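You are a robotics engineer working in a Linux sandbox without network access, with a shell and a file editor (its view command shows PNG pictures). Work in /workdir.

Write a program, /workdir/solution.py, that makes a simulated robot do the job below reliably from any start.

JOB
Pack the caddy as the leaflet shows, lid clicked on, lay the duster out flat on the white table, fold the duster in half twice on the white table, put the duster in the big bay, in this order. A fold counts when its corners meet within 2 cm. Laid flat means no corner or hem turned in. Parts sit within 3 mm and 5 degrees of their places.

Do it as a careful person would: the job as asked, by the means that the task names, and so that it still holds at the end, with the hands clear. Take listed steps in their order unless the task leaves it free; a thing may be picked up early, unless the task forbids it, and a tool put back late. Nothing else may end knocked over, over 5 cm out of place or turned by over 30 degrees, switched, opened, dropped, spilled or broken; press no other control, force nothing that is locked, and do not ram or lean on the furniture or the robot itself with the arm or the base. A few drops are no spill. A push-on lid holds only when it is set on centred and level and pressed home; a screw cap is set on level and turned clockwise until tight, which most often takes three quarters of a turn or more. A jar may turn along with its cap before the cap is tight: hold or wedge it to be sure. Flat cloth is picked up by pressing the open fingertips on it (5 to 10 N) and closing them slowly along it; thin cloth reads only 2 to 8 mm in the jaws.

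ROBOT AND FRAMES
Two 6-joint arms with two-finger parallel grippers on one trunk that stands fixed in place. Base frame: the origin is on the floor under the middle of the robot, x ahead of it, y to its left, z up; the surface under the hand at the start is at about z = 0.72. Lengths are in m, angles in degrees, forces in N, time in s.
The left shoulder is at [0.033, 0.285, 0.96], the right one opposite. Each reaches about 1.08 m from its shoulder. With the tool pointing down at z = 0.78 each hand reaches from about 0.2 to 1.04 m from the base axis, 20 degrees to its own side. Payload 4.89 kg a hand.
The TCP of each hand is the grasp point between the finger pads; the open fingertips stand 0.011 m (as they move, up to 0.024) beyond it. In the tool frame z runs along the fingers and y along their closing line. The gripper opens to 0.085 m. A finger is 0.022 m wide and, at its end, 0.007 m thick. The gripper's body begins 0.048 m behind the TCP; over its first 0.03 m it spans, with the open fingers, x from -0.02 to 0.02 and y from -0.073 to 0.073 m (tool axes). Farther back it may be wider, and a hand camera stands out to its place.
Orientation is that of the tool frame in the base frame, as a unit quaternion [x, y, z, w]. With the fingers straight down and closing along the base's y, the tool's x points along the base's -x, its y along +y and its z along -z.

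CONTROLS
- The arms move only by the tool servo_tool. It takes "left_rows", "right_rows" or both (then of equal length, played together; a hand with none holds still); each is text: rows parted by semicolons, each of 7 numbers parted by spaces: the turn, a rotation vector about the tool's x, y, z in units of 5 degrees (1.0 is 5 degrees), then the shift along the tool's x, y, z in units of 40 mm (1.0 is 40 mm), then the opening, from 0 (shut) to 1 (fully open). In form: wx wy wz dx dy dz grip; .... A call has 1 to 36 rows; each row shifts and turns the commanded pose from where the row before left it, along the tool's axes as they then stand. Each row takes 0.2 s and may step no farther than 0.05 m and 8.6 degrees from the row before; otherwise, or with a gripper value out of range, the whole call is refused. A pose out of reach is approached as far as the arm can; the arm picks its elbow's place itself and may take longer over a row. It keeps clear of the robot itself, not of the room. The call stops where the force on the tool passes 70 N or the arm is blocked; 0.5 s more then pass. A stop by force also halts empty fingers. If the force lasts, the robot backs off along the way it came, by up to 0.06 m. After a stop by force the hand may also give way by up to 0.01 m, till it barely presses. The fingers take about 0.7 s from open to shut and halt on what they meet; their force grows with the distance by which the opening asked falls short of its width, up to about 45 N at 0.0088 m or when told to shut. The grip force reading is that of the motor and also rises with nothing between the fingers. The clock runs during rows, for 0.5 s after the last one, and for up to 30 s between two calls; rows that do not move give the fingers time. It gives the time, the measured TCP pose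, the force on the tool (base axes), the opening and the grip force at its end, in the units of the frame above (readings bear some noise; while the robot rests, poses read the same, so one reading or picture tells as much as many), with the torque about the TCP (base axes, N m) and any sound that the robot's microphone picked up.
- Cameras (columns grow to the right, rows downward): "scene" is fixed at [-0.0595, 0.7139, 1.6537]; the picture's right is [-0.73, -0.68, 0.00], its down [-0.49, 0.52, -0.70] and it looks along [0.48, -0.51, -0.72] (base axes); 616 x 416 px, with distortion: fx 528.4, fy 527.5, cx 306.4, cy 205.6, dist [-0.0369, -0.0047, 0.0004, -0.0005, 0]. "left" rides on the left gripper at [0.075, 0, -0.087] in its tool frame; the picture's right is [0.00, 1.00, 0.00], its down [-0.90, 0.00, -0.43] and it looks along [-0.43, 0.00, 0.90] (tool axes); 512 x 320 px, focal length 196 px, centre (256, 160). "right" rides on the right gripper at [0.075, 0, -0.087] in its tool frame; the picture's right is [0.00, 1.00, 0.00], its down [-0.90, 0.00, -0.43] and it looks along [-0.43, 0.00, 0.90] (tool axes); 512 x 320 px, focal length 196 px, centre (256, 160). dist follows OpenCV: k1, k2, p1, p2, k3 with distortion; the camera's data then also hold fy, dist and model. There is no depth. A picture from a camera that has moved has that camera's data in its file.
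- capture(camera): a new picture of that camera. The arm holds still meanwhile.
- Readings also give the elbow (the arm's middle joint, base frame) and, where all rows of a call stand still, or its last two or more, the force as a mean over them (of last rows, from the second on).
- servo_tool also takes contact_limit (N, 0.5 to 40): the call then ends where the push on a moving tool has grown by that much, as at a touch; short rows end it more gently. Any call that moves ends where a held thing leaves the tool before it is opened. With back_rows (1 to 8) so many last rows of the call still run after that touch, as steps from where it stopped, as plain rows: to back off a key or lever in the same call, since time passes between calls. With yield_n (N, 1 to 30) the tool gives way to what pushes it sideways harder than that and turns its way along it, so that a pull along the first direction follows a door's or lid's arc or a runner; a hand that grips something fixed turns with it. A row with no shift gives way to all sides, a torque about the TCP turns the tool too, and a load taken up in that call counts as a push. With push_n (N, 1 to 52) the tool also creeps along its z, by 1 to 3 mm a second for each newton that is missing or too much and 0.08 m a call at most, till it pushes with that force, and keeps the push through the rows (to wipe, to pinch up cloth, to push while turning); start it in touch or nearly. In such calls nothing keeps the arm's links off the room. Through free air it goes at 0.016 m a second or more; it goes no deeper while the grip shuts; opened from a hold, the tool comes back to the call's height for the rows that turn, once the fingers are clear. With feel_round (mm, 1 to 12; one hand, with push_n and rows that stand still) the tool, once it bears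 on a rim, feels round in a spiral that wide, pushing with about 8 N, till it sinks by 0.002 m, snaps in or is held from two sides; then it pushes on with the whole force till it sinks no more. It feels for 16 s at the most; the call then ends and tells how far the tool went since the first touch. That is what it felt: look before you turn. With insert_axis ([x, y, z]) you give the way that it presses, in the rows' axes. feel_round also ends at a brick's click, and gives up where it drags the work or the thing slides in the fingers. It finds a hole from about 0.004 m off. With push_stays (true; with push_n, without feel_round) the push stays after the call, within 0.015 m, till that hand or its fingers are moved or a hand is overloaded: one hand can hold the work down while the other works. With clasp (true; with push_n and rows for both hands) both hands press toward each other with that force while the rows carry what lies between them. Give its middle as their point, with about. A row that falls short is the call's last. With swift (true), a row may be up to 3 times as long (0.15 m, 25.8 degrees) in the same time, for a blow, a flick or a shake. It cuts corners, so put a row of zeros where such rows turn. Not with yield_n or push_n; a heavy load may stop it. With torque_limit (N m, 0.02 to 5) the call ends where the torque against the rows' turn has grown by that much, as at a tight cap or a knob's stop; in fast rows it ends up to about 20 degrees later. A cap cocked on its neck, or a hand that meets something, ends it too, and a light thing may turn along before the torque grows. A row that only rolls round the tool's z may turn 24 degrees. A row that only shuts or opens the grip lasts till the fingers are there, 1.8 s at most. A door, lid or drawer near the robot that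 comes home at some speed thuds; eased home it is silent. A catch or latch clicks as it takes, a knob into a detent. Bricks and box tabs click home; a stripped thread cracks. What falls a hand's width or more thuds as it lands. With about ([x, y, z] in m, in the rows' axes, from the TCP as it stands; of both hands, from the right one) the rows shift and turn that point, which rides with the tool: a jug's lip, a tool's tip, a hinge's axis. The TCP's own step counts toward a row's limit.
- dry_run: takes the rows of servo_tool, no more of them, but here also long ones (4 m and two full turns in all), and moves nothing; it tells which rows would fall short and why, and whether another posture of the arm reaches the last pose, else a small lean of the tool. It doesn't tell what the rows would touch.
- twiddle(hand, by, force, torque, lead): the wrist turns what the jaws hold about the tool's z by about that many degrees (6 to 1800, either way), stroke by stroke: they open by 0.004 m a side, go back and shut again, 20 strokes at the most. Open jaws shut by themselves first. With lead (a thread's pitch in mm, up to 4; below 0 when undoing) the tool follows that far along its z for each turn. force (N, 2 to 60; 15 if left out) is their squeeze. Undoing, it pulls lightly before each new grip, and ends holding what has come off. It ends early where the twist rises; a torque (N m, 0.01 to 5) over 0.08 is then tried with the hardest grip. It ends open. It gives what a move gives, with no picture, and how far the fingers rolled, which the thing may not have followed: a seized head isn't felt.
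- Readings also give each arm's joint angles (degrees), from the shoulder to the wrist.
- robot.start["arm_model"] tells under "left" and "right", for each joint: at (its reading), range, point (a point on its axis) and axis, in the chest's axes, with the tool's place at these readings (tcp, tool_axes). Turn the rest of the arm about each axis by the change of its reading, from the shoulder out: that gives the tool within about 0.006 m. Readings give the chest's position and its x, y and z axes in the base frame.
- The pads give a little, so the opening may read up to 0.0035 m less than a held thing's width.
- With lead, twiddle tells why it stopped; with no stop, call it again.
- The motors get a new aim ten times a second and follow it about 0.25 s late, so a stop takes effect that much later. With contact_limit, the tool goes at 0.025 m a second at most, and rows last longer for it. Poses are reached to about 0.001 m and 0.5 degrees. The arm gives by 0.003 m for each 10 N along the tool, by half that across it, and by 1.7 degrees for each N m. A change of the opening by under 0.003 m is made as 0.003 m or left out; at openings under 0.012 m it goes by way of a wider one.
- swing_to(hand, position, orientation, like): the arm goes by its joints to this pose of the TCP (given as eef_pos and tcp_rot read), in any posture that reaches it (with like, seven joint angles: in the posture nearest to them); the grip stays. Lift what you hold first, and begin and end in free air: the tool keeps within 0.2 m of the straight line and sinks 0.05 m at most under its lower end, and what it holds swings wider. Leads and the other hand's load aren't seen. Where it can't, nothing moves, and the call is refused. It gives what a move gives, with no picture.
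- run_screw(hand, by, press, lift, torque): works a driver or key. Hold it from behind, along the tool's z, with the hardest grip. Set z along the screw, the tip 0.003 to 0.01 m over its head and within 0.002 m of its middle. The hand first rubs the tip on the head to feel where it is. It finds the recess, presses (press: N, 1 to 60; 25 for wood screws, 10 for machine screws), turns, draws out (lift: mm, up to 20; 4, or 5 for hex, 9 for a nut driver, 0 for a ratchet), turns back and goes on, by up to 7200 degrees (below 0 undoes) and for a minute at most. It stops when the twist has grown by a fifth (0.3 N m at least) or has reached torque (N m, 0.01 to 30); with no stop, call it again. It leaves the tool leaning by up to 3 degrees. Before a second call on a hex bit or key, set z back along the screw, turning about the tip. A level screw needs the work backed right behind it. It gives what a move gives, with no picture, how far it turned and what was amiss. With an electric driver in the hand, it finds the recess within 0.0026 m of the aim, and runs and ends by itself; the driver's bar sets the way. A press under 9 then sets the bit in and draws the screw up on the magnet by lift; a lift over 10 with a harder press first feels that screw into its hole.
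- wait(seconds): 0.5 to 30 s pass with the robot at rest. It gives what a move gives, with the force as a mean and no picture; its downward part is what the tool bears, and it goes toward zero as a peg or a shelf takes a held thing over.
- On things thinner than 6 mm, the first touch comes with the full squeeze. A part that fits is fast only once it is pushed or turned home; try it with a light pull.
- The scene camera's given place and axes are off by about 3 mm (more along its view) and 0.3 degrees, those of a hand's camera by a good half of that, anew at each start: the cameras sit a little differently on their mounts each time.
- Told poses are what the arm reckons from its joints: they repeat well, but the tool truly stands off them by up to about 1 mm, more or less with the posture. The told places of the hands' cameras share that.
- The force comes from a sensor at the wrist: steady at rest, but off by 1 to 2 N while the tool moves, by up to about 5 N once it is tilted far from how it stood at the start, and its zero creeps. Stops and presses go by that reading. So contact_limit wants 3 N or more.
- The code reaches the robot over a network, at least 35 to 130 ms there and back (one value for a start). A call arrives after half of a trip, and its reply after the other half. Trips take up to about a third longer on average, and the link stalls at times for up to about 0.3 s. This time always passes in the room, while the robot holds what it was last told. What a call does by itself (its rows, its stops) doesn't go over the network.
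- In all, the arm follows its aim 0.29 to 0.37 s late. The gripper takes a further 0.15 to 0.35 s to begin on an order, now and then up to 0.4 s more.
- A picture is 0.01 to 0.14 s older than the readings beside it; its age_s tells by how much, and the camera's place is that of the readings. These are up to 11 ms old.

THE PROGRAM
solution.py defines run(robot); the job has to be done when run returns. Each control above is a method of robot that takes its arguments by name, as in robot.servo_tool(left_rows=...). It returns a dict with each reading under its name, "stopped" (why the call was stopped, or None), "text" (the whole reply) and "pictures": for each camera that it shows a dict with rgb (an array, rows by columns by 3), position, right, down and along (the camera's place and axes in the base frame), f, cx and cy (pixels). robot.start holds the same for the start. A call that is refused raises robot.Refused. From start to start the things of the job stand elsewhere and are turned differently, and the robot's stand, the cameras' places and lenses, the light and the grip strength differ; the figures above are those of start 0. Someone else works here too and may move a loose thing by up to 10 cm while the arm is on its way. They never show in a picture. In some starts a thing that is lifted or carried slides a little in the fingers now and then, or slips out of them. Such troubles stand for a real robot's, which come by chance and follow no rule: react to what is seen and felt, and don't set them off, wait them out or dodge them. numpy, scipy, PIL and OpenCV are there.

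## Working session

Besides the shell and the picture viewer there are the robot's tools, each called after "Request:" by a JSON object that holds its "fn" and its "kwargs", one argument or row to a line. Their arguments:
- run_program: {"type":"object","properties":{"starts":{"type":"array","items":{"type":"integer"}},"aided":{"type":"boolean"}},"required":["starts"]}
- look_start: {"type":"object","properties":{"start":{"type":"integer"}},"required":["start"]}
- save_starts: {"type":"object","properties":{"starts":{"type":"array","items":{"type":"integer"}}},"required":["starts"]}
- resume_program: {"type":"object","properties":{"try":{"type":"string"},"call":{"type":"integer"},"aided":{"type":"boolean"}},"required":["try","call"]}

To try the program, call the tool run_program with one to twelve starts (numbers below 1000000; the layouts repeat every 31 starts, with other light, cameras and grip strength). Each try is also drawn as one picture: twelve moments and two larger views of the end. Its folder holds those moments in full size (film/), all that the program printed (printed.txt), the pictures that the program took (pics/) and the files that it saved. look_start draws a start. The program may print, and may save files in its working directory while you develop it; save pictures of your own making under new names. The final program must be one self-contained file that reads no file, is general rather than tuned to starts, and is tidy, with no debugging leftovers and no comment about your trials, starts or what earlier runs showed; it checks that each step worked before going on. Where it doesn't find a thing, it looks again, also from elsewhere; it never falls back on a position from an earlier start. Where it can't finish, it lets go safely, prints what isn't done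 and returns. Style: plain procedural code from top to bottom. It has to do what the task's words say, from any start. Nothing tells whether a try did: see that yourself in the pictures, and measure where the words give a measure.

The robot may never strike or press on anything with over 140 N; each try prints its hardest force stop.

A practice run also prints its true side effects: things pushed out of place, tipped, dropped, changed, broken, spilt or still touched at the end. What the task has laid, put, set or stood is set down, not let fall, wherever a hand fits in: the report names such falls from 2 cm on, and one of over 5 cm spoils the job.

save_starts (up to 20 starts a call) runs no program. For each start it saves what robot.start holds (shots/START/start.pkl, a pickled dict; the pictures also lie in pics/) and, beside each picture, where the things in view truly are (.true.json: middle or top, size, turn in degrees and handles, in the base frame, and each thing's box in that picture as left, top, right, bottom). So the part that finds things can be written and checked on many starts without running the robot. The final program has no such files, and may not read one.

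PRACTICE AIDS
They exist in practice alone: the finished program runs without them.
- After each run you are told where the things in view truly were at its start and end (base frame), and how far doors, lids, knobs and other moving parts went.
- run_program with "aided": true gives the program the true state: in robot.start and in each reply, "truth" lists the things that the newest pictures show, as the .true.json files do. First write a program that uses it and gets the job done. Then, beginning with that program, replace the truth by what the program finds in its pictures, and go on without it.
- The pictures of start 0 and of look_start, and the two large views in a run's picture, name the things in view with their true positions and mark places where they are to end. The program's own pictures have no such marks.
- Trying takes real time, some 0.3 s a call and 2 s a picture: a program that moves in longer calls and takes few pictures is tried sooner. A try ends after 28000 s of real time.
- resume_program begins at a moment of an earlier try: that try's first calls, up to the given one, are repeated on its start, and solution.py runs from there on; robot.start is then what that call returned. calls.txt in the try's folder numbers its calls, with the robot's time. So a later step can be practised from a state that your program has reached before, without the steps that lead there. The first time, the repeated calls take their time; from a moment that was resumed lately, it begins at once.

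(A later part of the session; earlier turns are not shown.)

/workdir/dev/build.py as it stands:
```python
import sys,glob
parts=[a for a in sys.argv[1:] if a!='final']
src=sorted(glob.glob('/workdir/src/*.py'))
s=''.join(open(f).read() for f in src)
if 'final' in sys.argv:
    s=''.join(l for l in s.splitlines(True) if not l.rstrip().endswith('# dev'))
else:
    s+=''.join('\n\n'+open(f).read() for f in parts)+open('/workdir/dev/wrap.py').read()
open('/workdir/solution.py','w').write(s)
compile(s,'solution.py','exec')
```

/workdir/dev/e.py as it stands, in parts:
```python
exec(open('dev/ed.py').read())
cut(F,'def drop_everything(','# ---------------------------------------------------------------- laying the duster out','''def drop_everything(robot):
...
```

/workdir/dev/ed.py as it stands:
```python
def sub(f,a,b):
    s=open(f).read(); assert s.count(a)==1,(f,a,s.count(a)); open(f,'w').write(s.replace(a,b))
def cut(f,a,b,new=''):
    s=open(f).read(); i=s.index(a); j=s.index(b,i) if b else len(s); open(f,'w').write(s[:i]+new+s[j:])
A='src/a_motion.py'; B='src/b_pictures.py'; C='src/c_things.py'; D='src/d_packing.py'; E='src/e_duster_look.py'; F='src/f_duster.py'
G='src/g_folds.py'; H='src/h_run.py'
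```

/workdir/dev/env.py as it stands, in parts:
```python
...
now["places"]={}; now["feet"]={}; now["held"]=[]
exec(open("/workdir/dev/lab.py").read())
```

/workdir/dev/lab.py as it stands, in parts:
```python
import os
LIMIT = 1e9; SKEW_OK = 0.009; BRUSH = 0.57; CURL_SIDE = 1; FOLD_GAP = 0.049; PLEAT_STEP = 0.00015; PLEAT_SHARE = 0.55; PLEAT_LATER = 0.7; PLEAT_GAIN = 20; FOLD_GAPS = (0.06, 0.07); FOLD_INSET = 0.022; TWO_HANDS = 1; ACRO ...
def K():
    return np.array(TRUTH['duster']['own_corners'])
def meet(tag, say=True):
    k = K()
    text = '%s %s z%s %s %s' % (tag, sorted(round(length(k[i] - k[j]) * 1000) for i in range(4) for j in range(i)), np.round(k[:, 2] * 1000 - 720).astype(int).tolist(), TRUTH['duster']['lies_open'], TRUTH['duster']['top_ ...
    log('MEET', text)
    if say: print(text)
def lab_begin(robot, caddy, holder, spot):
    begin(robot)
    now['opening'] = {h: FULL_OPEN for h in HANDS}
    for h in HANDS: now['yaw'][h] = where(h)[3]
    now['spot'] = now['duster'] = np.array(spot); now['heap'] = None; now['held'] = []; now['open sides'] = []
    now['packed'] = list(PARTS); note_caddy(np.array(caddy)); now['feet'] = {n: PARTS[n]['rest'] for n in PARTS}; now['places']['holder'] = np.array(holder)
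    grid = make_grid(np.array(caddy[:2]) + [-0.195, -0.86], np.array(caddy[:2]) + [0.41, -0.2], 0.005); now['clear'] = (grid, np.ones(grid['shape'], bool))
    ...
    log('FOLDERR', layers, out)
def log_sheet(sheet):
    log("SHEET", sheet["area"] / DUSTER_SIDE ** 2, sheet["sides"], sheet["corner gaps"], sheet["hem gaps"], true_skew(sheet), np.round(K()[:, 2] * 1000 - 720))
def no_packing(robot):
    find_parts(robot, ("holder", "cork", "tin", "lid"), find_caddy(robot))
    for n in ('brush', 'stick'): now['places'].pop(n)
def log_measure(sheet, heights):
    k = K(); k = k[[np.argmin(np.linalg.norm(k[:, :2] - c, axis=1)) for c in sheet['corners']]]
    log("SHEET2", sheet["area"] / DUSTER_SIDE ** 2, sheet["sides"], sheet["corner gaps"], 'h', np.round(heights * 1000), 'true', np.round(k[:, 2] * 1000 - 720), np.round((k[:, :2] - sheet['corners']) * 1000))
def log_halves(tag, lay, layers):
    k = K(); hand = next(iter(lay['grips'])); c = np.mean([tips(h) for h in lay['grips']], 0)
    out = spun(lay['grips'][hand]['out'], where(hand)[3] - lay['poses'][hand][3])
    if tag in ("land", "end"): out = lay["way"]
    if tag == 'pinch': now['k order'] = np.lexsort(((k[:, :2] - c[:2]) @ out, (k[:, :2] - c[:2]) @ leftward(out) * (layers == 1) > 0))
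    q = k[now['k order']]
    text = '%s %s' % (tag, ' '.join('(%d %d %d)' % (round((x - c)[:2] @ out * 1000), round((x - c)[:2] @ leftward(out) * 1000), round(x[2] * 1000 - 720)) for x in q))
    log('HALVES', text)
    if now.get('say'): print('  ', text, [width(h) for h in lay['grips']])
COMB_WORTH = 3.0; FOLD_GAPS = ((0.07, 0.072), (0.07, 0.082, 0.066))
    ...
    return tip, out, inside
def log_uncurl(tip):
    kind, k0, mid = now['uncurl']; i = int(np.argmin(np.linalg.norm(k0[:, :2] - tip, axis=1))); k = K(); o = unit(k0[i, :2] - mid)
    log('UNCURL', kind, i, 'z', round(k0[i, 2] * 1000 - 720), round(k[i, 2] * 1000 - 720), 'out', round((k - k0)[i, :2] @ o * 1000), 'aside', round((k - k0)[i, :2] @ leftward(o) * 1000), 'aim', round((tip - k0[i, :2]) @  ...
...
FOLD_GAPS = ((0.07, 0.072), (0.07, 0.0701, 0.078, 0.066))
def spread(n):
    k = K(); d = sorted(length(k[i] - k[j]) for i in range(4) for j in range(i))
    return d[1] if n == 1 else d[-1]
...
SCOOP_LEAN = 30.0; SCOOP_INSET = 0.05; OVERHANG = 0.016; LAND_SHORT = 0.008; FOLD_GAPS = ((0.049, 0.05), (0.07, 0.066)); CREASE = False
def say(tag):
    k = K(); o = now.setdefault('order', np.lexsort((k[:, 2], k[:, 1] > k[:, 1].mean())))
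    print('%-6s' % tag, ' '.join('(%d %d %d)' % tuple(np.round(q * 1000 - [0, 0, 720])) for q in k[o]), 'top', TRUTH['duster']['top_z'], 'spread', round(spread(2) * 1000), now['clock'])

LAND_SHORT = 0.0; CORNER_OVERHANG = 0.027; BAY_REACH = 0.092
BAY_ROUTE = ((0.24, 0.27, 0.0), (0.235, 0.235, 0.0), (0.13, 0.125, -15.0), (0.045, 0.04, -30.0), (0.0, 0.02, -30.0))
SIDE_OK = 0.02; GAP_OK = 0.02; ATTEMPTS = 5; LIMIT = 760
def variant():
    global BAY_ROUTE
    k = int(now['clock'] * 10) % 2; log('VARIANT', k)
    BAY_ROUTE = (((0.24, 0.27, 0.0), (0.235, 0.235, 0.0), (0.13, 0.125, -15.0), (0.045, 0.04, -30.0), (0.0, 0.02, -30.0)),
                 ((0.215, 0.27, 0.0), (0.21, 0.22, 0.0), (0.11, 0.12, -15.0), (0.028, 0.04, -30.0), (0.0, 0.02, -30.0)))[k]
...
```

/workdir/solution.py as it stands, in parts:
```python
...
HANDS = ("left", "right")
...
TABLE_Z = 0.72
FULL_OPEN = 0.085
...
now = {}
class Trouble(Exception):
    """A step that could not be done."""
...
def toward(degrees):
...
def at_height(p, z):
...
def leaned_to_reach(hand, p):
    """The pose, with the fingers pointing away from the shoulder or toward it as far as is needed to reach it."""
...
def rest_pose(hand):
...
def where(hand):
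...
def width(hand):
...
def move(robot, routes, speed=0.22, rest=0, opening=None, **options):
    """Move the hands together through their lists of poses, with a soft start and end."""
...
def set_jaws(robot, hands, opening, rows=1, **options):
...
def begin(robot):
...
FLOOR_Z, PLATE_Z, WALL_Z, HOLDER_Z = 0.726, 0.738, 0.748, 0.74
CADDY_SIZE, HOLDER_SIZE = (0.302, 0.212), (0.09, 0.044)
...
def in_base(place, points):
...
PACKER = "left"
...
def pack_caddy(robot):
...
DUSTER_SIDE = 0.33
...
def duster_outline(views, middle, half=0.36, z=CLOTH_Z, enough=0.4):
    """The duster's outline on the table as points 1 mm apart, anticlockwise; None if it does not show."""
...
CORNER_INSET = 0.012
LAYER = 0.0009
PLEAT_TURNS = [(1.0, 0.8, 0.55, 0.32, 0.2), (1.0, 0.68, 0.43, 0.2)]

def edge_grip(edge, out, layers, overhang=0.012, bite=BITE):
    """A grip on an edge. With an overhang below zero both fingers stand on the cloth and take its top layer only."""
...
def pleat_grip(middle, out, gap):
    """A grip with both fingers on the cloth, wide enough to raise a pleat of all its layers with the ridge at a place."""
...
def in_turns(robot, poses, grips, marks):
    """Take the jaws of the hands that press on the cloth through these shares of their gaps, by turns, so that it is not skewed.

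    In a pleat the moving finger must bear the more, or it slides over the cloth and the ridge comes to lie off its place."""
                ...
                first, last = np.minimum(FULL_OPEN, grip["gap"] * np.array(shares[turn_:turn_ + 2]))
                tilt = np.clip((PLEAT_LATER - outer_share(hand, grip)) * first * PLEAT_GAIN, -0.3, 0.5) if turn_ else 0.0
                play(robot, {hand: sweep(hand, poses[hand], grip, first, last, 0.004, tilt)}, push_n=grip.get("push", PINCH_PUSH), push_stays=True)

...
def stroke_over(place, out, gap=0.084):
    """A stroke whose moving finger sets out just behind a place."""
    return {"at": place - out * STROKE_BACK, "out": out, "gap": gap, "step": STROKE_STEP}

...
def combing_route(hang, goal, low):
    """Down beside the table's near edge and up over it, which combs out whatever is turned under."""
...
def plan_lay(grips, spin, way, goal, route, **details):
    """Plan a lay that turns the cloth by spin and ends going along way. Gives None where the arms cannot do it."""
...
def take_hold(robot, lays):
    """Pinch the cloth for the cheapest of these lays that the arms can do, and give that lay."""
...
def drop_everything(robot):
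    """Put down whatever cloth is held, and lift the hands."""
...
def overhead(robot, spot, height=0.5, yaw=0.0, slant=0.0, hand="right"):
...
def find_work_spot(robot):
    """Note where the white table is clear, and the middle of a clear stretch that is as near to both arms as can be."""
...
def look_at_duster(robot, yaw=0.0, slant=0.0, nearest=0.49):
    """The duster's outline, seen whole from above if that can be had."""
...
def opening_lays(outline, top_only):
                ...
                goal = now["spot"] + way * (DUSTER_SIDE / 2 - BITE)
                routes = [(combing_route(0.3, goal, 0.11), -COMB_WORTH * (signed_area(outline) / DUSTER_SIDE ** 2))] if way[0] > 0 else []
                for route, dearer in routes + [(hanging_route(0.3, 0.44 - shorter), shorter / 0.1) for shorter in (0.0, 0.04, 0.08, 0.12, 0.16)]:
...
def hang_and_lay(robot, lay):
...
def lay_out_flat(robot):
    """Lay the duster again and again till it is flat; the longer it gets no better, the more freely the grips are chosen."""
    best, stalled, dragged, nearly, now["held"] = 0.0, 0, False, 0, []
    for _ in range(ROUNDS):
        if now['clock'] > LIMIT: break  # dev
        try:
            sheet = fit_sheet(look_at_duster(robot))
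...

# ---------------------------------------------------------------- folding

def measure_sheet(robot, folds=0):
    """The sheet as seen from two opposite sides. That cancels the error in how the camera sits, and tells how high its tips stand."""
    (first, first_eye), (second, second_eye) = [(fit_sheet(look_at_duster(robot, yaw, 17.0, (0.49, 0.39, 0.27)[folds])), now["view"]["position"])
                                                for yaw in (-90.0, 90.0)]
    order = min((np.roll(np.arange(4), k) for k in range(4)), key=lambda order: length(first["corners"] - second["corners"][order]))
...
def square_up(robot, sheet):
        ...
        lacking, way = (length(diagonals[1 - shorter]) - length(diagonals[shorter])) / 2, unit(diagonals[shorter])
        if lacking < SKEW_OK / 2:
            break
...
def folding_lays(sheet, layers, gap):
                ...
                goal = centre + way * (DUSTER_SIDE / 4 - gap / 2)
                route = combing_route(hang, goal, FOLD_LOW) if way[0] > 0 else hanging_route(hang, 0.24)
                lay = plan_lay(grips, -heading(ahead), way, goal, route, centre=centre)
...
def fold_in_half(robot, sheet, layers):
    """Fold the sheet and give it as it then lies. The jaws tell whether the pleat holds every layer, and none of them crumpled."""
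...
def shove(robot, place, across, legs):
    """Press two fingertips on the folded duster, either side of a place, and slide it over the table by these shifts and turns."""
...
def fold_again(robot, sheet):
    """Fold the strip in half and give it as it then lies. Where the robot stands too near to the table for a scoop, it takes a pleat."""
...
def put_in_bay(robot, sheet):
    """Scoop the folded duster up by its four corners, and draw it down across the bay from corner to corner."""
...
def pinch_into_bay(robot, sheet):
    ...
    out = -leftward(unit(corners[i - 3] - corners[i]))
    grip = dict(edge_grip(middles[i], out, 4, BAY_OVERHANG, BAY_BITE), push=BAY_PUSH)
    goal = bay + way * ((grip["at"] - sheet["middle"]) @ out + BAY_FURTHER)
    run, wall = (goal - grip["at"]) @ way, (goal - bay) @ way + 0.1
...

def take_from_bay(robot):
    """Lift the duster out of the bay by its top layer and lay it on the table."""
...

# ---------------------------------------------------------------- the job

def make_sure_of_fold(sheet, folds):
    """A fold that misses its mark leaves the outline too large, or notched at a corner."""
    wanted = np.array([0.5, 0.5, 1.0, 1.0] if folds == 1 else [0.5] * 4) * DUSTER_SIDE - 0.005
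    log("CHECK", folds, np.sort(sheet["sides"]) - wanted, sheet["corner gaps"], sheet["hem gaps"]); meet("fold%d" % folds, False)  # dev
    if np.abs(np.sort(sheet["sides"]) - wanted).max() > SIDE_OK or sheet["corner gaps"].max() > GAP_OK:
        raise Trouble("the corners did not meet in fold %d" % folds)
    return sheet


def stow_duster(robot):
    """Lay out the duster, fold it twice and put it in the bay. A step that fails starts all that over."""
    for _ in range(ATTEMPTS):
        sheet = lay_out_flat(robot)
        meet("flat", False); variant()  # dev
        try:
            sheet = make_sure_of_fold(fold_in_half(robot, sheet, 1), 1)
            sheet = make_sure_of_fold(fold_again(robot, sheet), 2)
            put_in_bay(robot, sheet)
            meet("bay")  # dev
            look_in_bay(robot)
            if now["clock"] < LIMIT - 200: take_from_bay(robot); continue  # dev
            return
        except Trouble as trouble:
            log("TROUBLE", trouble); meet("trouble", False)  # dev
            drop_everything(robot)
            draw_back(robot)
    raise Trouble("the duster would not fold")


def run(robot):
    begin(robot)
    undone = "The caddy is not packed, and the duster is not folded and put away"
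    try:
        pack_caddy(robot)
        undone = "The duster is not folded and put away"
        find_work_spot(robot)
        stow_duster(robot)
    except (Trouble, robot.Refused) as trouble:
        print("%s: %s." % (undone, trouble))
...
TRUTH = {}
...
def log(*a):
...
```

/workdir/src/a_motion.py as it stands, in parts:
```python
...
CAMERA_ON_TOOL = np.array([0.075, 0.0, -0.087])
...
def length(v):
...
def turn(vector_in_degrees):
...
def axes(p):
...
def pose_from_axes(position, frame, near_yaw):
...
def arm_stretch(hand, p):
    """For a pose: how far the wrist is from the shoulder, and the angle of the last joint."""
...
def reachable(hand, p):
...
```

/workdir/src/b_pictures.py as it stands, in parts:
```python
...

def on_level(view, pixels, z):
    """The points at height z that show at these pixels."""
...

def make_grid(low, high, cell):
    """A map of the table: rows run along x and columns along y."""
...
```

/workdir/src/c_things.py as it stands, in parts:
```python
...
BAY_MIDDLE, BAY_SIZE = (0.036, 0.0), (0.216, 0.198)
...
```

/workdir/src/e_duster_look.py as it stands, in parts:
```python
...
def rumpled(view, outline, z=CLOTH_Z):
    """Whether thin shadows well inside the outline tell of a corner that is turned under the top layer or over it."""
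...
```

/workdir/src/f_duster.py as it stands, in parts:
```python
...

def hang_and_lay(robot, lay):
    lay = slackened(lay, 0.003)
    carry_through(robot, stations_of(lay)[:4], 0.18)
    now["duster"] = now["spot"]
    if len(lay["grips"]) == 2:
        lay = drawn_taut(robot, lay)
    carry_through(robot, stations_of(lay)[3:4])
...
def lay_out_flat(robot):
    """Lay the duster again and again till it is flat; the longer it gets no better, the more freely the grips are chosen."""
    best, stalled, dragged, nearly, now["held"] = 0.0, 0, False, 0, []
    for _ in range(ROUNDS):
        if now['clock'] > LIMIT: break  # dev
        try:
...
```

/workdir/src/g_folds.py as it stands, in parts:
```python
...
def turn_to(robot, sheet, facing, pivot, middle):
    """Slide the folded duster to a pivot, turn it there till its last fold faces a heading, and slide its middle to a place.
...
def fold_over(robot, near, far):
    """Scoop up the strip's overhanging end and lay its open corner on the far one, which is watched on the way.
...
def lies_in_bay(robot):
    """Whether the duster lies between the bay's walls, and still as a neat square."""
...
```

```bash
cd /workdir; cat > /tmp/e5.py <<'EOF'
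exec(open('dev/ed.py').read())
cut(G,'def take_from_bay',None,'''def lift_to_spot(robot, place):
    """Pinch up the duster at a place on or beside the caddy, and lay it down on the work spot."""
    caddy, lays = now["places"]["caddy"], []
    way = toward(caddy[2] - 90)
    floor = (FLOOR_Z if abs((place - caddy[:2]) @ way) < CADDY_SIZE[1] / 2 else TABLE_Z) + 0.006
    route = [(0.0, 0.0, 0.2), (0.0, 0.0, 0.41), (0.5, 0.1, 0.41), (1.0, 0.2, 0.36), (1.0, 0.13, 0.2)]
    for aside in [np.zeros(2)] + [0.04 * toward(degrees) for degrees in range(0, 360, 90)]:
        for further in (0.12, 0.04, -0.04, -0.12):
            grip = dict(pleat_grip(place + aside, -way, 0.05), floor=floor)
            lays.append(plan_lay({PACKER: grip}, 0.0, way, now["spot"] + way * further, route, into=["caddy"]))
    hang_and_lay(robot, take_hold(robot, [dict(lay, cost=cost + now["chance"].uniform(0, 6)) for cost, lay in enumerate(lays) if lay]))
    now["open"] = np.zeros(2)


def fetch_back(robot):
    """Bring a duster that lies by the caddy, or at the table's edge, back to the work spot."""
    caddy = now["places"]["caddy"]
    spot = in_base(caddy, [0.0, -0.12])
    outline = duster_outline([overhead(robot, spot, 0.42, -90.0, 0.0, PACKER)], spot, 0.3)
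    if outline is not None and outline[:, 1].mean() > caddy[1] - 0.24:
        return lift_to_spot(robot, outline.mean(0))
    outline = look_at_duster(robot)
    if outline[:, 0].min() < now["edge"] + 0.01:
        place = outline.mean(0)
        shove(robot, place, toward(90), [(np.array([max(0.08, now["spot"][0] - place[0]), 0.0]), 0.0)])
        now["duster"] = now["spot"]
''')
open(H,'w').write('''

# ---------------------------------------------------------------- the job

def make_sure_of_fold(sheet, folds):
    """A fold that misses its mark leaves the outline too large or notched at a corner, or the top layer rumpled."""
    wanted = np.array([0.5, 0.5, 1.0, 1.0] if folds == 1 else [0.5] * 4) * DUSTER_SIDE - 0.005
    log("CHECK", folds, np.sort(sheet["sides"]) - wanted, sheet["corner gaps"], sheet["hem gaps"]); meet("fold%d" % folds, False); rumpled(now["view"], sheet["outline"])  # dev
    if np.abs(np.sort(sheet["sides"]) - wanted).max() > SIDE_OK or sheet["corner gaps"].max() > GAP_OK or rumpled(now["view"], sheet["outline"]):
        raise Trouble("the corners did not meet in fold %d" % folds)
    return sheet


def stow_duster(robot):
    """Lay out the duster, fold it twice and put it in the bay. A step that fails starts all that over."""
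    for attempt in range(ATTEMPTS):
        try:
            if attempt:
                fetch_back(robot)
            sheet = lay_out_flat(robot)
            meet("flat", False)  # dev
            sheet = make_sure_of_fold(fold_in_half(robot, sheet, 1), 1)
            sheet = make_sure_of_fold(fold_again(robot, sheet), 2)
            put_in_bay(robot, sheet)
            meet("bay")  # dev
            if now["clock"] < LIMIT + 100: lies_in_bay(robot); continue  # dev
            if lies_in_bay(robot):
                return
        except Trouble as trouble:
            log("TROUBLE", trouble); meet("trouble", False)  # dev
            drop_everything(robot)
            if now["clock"] > PATIENCE:
                raise trouble
    raise Trouble("it would not fold neatly")


def withdraw(robot):
    """Lower whatever is still held till it touches, let it go, and take both hands away."""
    for hand in HANDS:
        if now["opening"][hand] < 0.001 < width(hand):
            move(robot, {hand: leaned_to_reach(hand, at_height(where(hand), TABLE_Z + 0.02))}, contact_limit=4)
            set_jaws(robot, [hand], min(FULL_OPEN, width(hand) + 0.012))
    move(robot, {hand: [leaned_to_reach(hand, at_height(where(hand), max(0.95, where(hand)[2]))), rest_pose(hand)] for hand in HANDS})


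def run(robot):
    begin(robot)
    undone = "The caddy is not packed, and the duster is not folded and put away"
    try:
        pack_caddy(robot)
        undone = "The duster is not folded and put away"
        find_work_spot(robot)
        stow_duster(robot)
    except (Trouble, robot.Refused) as trouble:
        print("%s: %s." % (undone, trouble))
    withdraw(robot)
''')
sub(F,'''    for _ in range(ROUNDS):
        if now['clock'] > LIMIT: break  # dev
''','''    while now["clock"] < PATIENCE:
''')
sub(F,'''LAYER = 0.0009
''','''LAYER, PLEAT_STEP = 0.0009, 0.00015
PINCH_PUSH, STROKE_PUSH = 12, 8
SHARE, PLEAT_SHARE, PLEAT_LATER = 0.35, 0.55, 0.7
''')
sub(F,'* first * PLEAT_GAIN,','* first * 20,')
sub(F,'place - out * STROKE_BACK, "out": out, "gap": gap, "step": STROKE_STEP}','place - out * 0.034, "out": out, "gap": gap, "step": -0.002}')
sub(F,'-COMB_WORTH * (signed','-3 * (signed')
sub(F,'if lacking < SKEW_OK / 2:','if lacking < 0.0045:')
sub(F,'combing_route(hang, goal, FOLD_LOW)','combing_route(hang, goal, 0.016)')
sub(F,'''# ---------------------------------------------------------------- folding

''','''# ---------------------------------------------------------------- folding

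FOLD_GAPS = [(0.049, 0.05), (0.07, 0.066)]


''')
sub(G,'dict(edge_grip(middles[i], out, 4, BAY_OVERHANG, BAY_BITE), push=BAY_PUSH)','edge_grip(middles[i], out, 4, 0.01, 0.06)')
sub(G,'@ out + BAY_FURTHER)','@ out + 0.012)')
s=open('dev/lab.py').read()
import re
keep=[]
for blk in re.split(r'\n(?=\S)',s):
    if blk.startswith(('def K(','def meet','def lab_begin','def pop','def log_sheet','def no_packing','def log_measure','def log_halves','def log_uncurl','def spread','import os')): keep.append(blk)
open('dev/lab.py','w').write('\n'.join(keep)+'''
def say(tag):
    k = K(); log('SAY %-6s' % tag, ' '.join('(%d %d %d)' % tuple(np.round(q * 1000 - [0, 0, 720])) for q in k), 'top', TRUTH['duster']['top_z'], 'spread', round(spread(2) * 1000), now['clock'])
LIMIT = PATIENCE = 800; ATTEMPTS = 6; SIDE_OK = 0.0095; GAP_OK = 0.011
WHOLE_BITE = 0.045; LET_GO_BACK = 0.0; LET_GO_STEP = -0.002
def lay_variant(sheet):
    global WHOLE_BITE, LET_GO_BACK, LET_GO_STEP
    r = np.random.default_rng(int(now['clock'] * 100)).integers(2, size=3)
    WHOLE_BITE, LET_GO_BACK, LET_GO_STEP = (0.045, 0.034)[r[0]], (0.0, 0.009)[r[1]], (-0.002, -0.0007)[r[2]]
    log('VARIANT', *r, sheet['area'] / DUSTER_SIDE ** 2)
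''')
EOF
python3 /tmp/e5.py; python3 dev/build.py dev/lab.py; python3 - <<'EOF'
import subprocess
try:
    print(subprocess.run(['python3','-m','pyflakes','solution.py'],capture_output=True,text=True))
except Exception as e: print(e)
EOF
cat > dev/names.py <<'EOF'
import builtins, dis, types, sys
code=compile(open('/workdir/solution.py').read(),'s','exec')
stored=set(); used={}
def walk(c):
    for i in dis.get_instructions(c):
        if i.opname in('STORE_NAME','STORE_GLOBAL'): stored.add(i.argval)
        if i.opname in('LOAD_GLOBAL','LOAD_NAME'): used.setdefault(i.argval,c.co_name)
    for k in c.co_consts:
        if isinstance(k,types.CodeType): walk(k)
walk(code)
print('undefined',{n:f for n,f in used.items() if n not in stored and not hasattr(builtins,n)})
print('unused',[n for n in stored if n not in used and not n.startswith('__')])
EOF
python3 dev/names.py
```

```text
CompletedProcess(args=['python3', '-m', 'pyflakes', 'solution.py'], returncode=1, stdout='', stderr='
python3.13: No module named pyflakes\n')
undefined {}
unused ['on_level', 'pop', 'lab_begin', '_time', 'no_packing', 'os', 'print_']
```

```bash
cd /workdir; cat > /tmp/e6.py <<'EOF'
exec(open('dev/ed.py').read())
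sub(F,'''    best, stalled, dragged, nearly, now["held"] = 0.0, 0, False, 0, []
    while now["clock"] < PATIENCE:
''','''    best, stalled, dragged, nearly, mishaps, now["held"] = 0.0, 0, False, 0, 0, []
    while now["clock"] < PATIENCE and mishaps < 6:
''')
sub(F,'''            hang_and_lay(robot, lay)
        except Trouble as trouble:
            log("TROUBLE", trouble)  # dev
''','''            hang_and_lay(robot, lay)
            mishaps = 0
        except Trouble as trouble:
            log("TROUBLE", trouble)  # dev
            mishaps += 1
''')
cut(B,'def on_level','def make_grid')
EOF
python3 /tmp/e6.py; python3 dev/build.py dev/lab.py; python3 dev/names.py; grep -l on_level dev/*.py
```

```text
undefined {}
unused ['lab_begin', 'pop', '_time', 'print_', 'no_packing', 'os']
```

```bash
cd /workdir/dev; cat > mock.py <<'EOF'
from env import *
import traceback
TRUTH={'duster':{'own_corners':np.zeros((4,3)).tolist(),'top_z':0,'lies_open':0}}
def log_lay(l): pass
class Mock:
    class Refused(Exception): pass
    def __init__(s):
        s.P={h:rest_pose(h)[:3] for h in HANDS}; s.R={h:axes(rest_pose(h)) for h in HANDS}; s.w={h:0.085 for h in HANDS}; s.t=0; s.bad=[]
        s.start=dict(s.state(),**{'chest position':[0,0,0.96]})
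    def state(s):
        r={'clock':s.t,'stopped':None,'text':''}
        for h in HANDS: r.update({h+'_eef_pos':s.P[h].tolist(),h+'_tcp_rot':Rotation.from_matrix(s.R[h]).as_quat().tolist(),h+'_grip_width':max(s.w[h],0.0031),h+'_force':[0,0,0],h+'_torque':[0,0,0]})
        return r
    def servo_tool(s,**k):
        for h in HANDS:
            for row in k.get(h+'_rows','').split(';') if h+'_rows' in k else ():
                v=np.array(row.split(),float); assert length(v[3:6])*0.04<=0.05 and length(v[:3])*5<=8.6,(row,traceback.format_stack()[-5:])
                s.P[h]=s.P[h]+s.R[h]@v[3:6]*0.04; s.R[h]=s.R[h]@turn(v[:3]*5); s.w[h]=v[6]*0.085; s.t+=0.2
                p=pose_from_axes(s.P[h],s.R[h],now['yaw'][h])
                if not reachable(h,p): s.bad.append((h,[f.name for f in traceback.extract_stack()[-7:-2]][:3],np.round(p,2).tolist(),np.round(arm_stretch(h,p),3).tolist()))
        return s.state()
    def dry_run(s,**k): return {'text':''}
    def capture(s,camera):
        R=s.R[camera]
        return {'pictures':{camera:dict(rgb=np.full((320,512,3),200,np.uint8),position=s.P[camera]+R@CAMERA_ON_TOOL,right=R@[0,1,0],down=R@[-0.9,0,-0.43],along=R@[-0.43,0,0.9],f=196,cx=256,cy=160)}}
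def setup(edge,ty):
    r=Mock(); c=np.array([edge+0.304-0.109,ty+0.27,0.0]); lab_begin(r,c,c+[0.1,-0.2,0],[edge+0.21,ty-0.2]); now['edge']=edge
    return r
EOF
cat > t2.py <<'EOF'
from mock import *
for edge in (0.31,0.38,0.45,0.5,0.56):
  for ty in (-0.06,0.14):
    r=setup(edge,ty); y=now['spot'][1]+0.03; L=[]
    import mock; mock.__dict__; 
    import env; env.log=lambda *a: L.append(a) if a[0]=='FAR' else 0; env.TRUTH=TRUTH; env.log_lay=log_lay
    fold_over(r,np.array([edge-0.016,y+0.05]),np.array([edge+0.314,y+0.06]))
    print(edge,ty,L[-1][2:],len(r.bad),r.bad[:1]); r.bad=[]
    try:
        lift_to_spot(r,in_base(now['places']['caddy'],BAY_MIDDLE)); drop_everything(r)
        now['spine']=toward(0); s={'corners':now['spot']+np.array([[-.08,-.16],[.08,-.16],[.08,.16],[-.08,.16]]),'middle':now['spot']}
        turn_to(r,s,-90,now['spot'],now['spot']+[0,0.01]); withdraw(r)
    except Trouble as e: print(e)
    if r.bad: print('   ',len(r.bad),r.bad[:1])
EOF
python3 t2.py
```

```text
0.31 -0.06 (array([-0.,  0.]), 35, 3.471409177856771) 35 [('right', ['<module>', 'fold_over', 'go'], [0.3, -0.25, 0.93, -83.48, 27.83, -0.0], [0.158, -94.319])]Traceback (most recent call last):
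  File "/workdir/dev/t2.py", line 10, in <module>
    lift_to_spot(r,in_base(now['places']['caddy'],BAY_MIDDLE)); drop_everything(r)
    ~~~~~~~~~~~~^^^^^^^^^^^^^^^^^^^^^^^^^^^^^^^^^^^^^^^^^^^^^^
  File "/workdir/src/g_folds.py", line 281, in lift_to_spot
    hang_and_lay(robot, take_hold(robot, [dict(lay, cost=cost + now["chance"].uniform(0, 6)) for cost, lay in enumerate(lays) if lay]))
                        ~~~~~~~~~^^^^^^^^^^^^^^^^^^^^^^^^^^^^^^^^^^^^^^^^^^^^^^^^^^^^^^^^^^^^^^^^^^^^^^^^^^^^^^^^^^^^^^^^^^^^^^^^^^^^^
  File "/workdir/src/f_duster.py", line 271, in take_hold
    pinch(robot, lay["poses"], {hand: press_evenly(robot, hand, lay["poses"][hand], lay["grips"][hand]) for hand in hands})
                                      ~~~~~~~~~~~~^^^^^^^^^^^^^^^^^^^^^^^^^^^^^^^^^^^^^^^^^^^^^^^^^^^^^
  File "/workdir/src/f_duster.py", line 57, in press_evenly
    lacking = (PLEAT_SHARE if "pleat" in grip else SHARE) - outer_share(hand, grip)
                                                            ~~~~~~~~~~~^^^^^^^^^^^^
  File "/workdir/src/f_duster.py", line 43, in outer_share
    torque -= np.cross(tips(hand) - where(hand)[:3], push)
numpy._core._exceptions._UFuncOutputCastingError: Cannot cast ufunc 'subtract' output from dtype('float64') to dtype('int64') with casting rule 'same_kind'
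```

```bash
cd /workdir/dev; sed -i "s/_force':\[0,0,0\]/_force':[0.,0,0]/; s/_torque':\[0,0,0\]/_torque':[0.,0,0]/" mock.py; python3 t2.py
```

```text
0.31 -0.06 (array([-0.,  0.]), 35, 3.471409177856771) 35 [('right', ['<module>', 'fold_over', 'go'], [0.3, -0.25, 0.93, -83.48, 27.83, -0.0], [0.158, -94.319])]
0.31 0.14 (array([-0.,  0.]), 35, 3.4714091778567755) 0 []
0.38 -0.06 (array([-0.,  0.]), 35, 3.471409177856772) 21 [('right', ['<module>', 'fold_over', 'go'], [0.36, -0.23, 0.88, -90.0, 30.0, -0.0], [0.16, -103.659])]
0.38 0.14 (array([-0.,  0.]), 30, 3.4714091778567764) 0 []
0.45 -0.06 (array([-0.,  0.]), 30, 3.471409177856771) 0 []
0.45 0.14 (array([-0.06432501,  0.00934307]), 30, 3.4714091778567755) 0 []
0.5 -0.06 (array([-0.0445327 ,  0.00646828]), 30, 3.4714091778567706) 0 []
0.5 0.14 (array([-0.08411732,  0.01221786]), 20, 3.4714091778567755) 0 []
0.56 -0.06 (array([-0.08411732,  0.01221786]), 25, 3.4714091778567706) 0 []
0.56 0.14 (array([-0.08411732,  0.01221786]), 10, 3.4714091778567755) 0 []
```

```bash
cd /workdir; cat > solution.py <<'EOF'
import time
def run(robot):
    t = time.time()
    for _ in range(8):
        robot.capture(camera="left")
    print("wall", round(t % 10000), round(time.time() % 10000))
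EOF
```

```text
(no output)
```

Request:
{"fn": "run_program", "kwargs": {
  "starts": [0],
  "aided": true
}}

```text
start 0: the program ran to its end; ended at 1 s after 8 calls; force stops 0; side effects: none; picture: runs/076_start0/film.png
truly, at the start (base frame, m): little wax tin middle [0.292, 0.03, 0.736], turned 120.0 degrees; cork block middle [0.388, 0.03, 0.735], turned -6.0 degrees; dark filler stick middle [0.547, 0.043, 0.755], turned -90.0 degrees; wax brush middle [0.497, 0.043, 0.767], turned -90.0 degrees; red wax lid middle [0.557, -0.062, 0.725], turned 7.0 degrees; duster middle [0.465, -0.225, 0.744], its own corners [[0.506, -0.272, 0.721], [0.454, -0.365, 0.721], [0.537, -0.259, 0.735], [0.399, -0.083, 0.721]], 21% lying open; white table top [0.517, -0.06, 0.72], turned -90.0 degrees; big bay top [0.444, 0.21, 0.725], turned -90.0 degrees; caddy leaflet middle [0.718, 0.281, 0.853], turned -91.0 degrees; brush holder middle [0.522, 0.043, 0.73], turned -90.0 degrees; polishing caddy middle [0.408, 0.21, 0.734], turned -90.0 degrees
truly, at the end (base frame, m): little wax tin middle [0.292, 0.03, 0.736], turned 120.0 degrees; cork block middle [0.388, 0.03, 0.735], turned -6.0 degrees; dark filler stick middle [0.547, 0.043, 0.755], turned -90.0 degrees; wax brush middle [0.497, 0.043, 0.767], turned -90.0 degrees; red wax lid middle [0.557, -0.062, 0.725], turned 7.0 degrees; duster middle [0.465, -0.225, 0.744], its own corners [[0.506, -0.272, 0.721], [0.454, -0.365, 0.721], [0.537, -0.259, 0.735], [0.399, -0.083, 0.721]], 21% lying open; white table top [0.517, -0.06, 0.72], turned -90.0 degrees; big bay top [0.444, 0.21, 0.725], turned -90.0 degrees; caddy leaflet middle [0.718, 0.281, 0.853], turned -91.0 degrees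; brush holder middle [0.522, 0.043, 0.73], turned -90.0 degrees; polishing caddy middle [0.408, 0.21, 0.734], turned -90.0 degrees
wall 914 918
```

Request:
{"fn": "run_program", "kwargs": {
  "starts": [1],
  "aided": true
}}

```text
start 1: the program ran to its end; ended at 0 s after 8 calls; force stops 0; side effects: none; picture: runs/077_start1/film.png
truly, at the start (base frame, m): little wax tin middle [0.442, 0.018, 0.736], turned 42.0 degrees; cork block middle [0.64, -0.016, 0.735], turned 15.0 degrees; dark filler stick middle [0.754, 0.097, 0.755], turned -88.0 degrees; wax brush middle [0.704, 0.095, 0.767], turned -88.0 degrees; red wax lid middle [0.556, 0.032, 0.725], turned -164.0 degrees; duster middle [0.57, -0.231, 0.751], its own corners [[0.625, -0.23, 0.721], [0.617, -0.347, 0.721], [0.642, -0.243, 0.735], [0.513, -0.122, 0.721]], 17% lying open; white table top [0.667, -0.01, 0.72], turned -90.0 degrees; big bay top [0.594, 0.26, 0.725], turned -90.0 degrees; caddy leaflet middle [0.848, 0.356, 0.853], turned -86.0 degrees; polishing caddy middle [0.558, 0.26, 0.734], turned -90.0 degrees; brush holder middle [0.729, 0.096, 0.73], turned -88.0 degrees
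truly, at the end (base frame, m): little wax tin middle [0.442, 0.018, 0.736], turned 42.0 degrees; cork block middle [0.64, -0.016, 0.735], turned 15.0 degrees; dark filler stick middle [0.754, 0.097, 0.755], turned -88.0 degrees; wax brush middle [0.704, 0.095, 0.767], turned -88.0 degrees; red wax lid middle [0.556, 0.032, 0.725], turned -164.0 degrees; duster middle [0.57, -0.231, 0.751], its own corners [[0.625, -0.23, 0.721], [0.617, -0.347, 0.721], [0.642, -0.243, 0.735], [0.513, -0.122, 0.721]], 17% lying open; white table top [0.667, -0.01, 0.72], turned -90.0 degrees; big bay top [0.594, 0.26, 0.725], turned -90.0 degrees; caddy leaflet middle [0.848, 0.356, 0.853], turned -86.0 degrees; polishing caddy middle [0.558, 0.26, 0.734], turned -90.0 degrees; brush holder middle [0.729, 0.096, 0.73], turned -88.0 degrees
wall 951 955
```

```bash
cd /workdir; python3 dev/build.py dev/lab.py; python3 dev/names.py
```

```text
undefined {}
unused ['lab_begin', 'print_', 'os', '_time', 'pop', 'no_packing']
```

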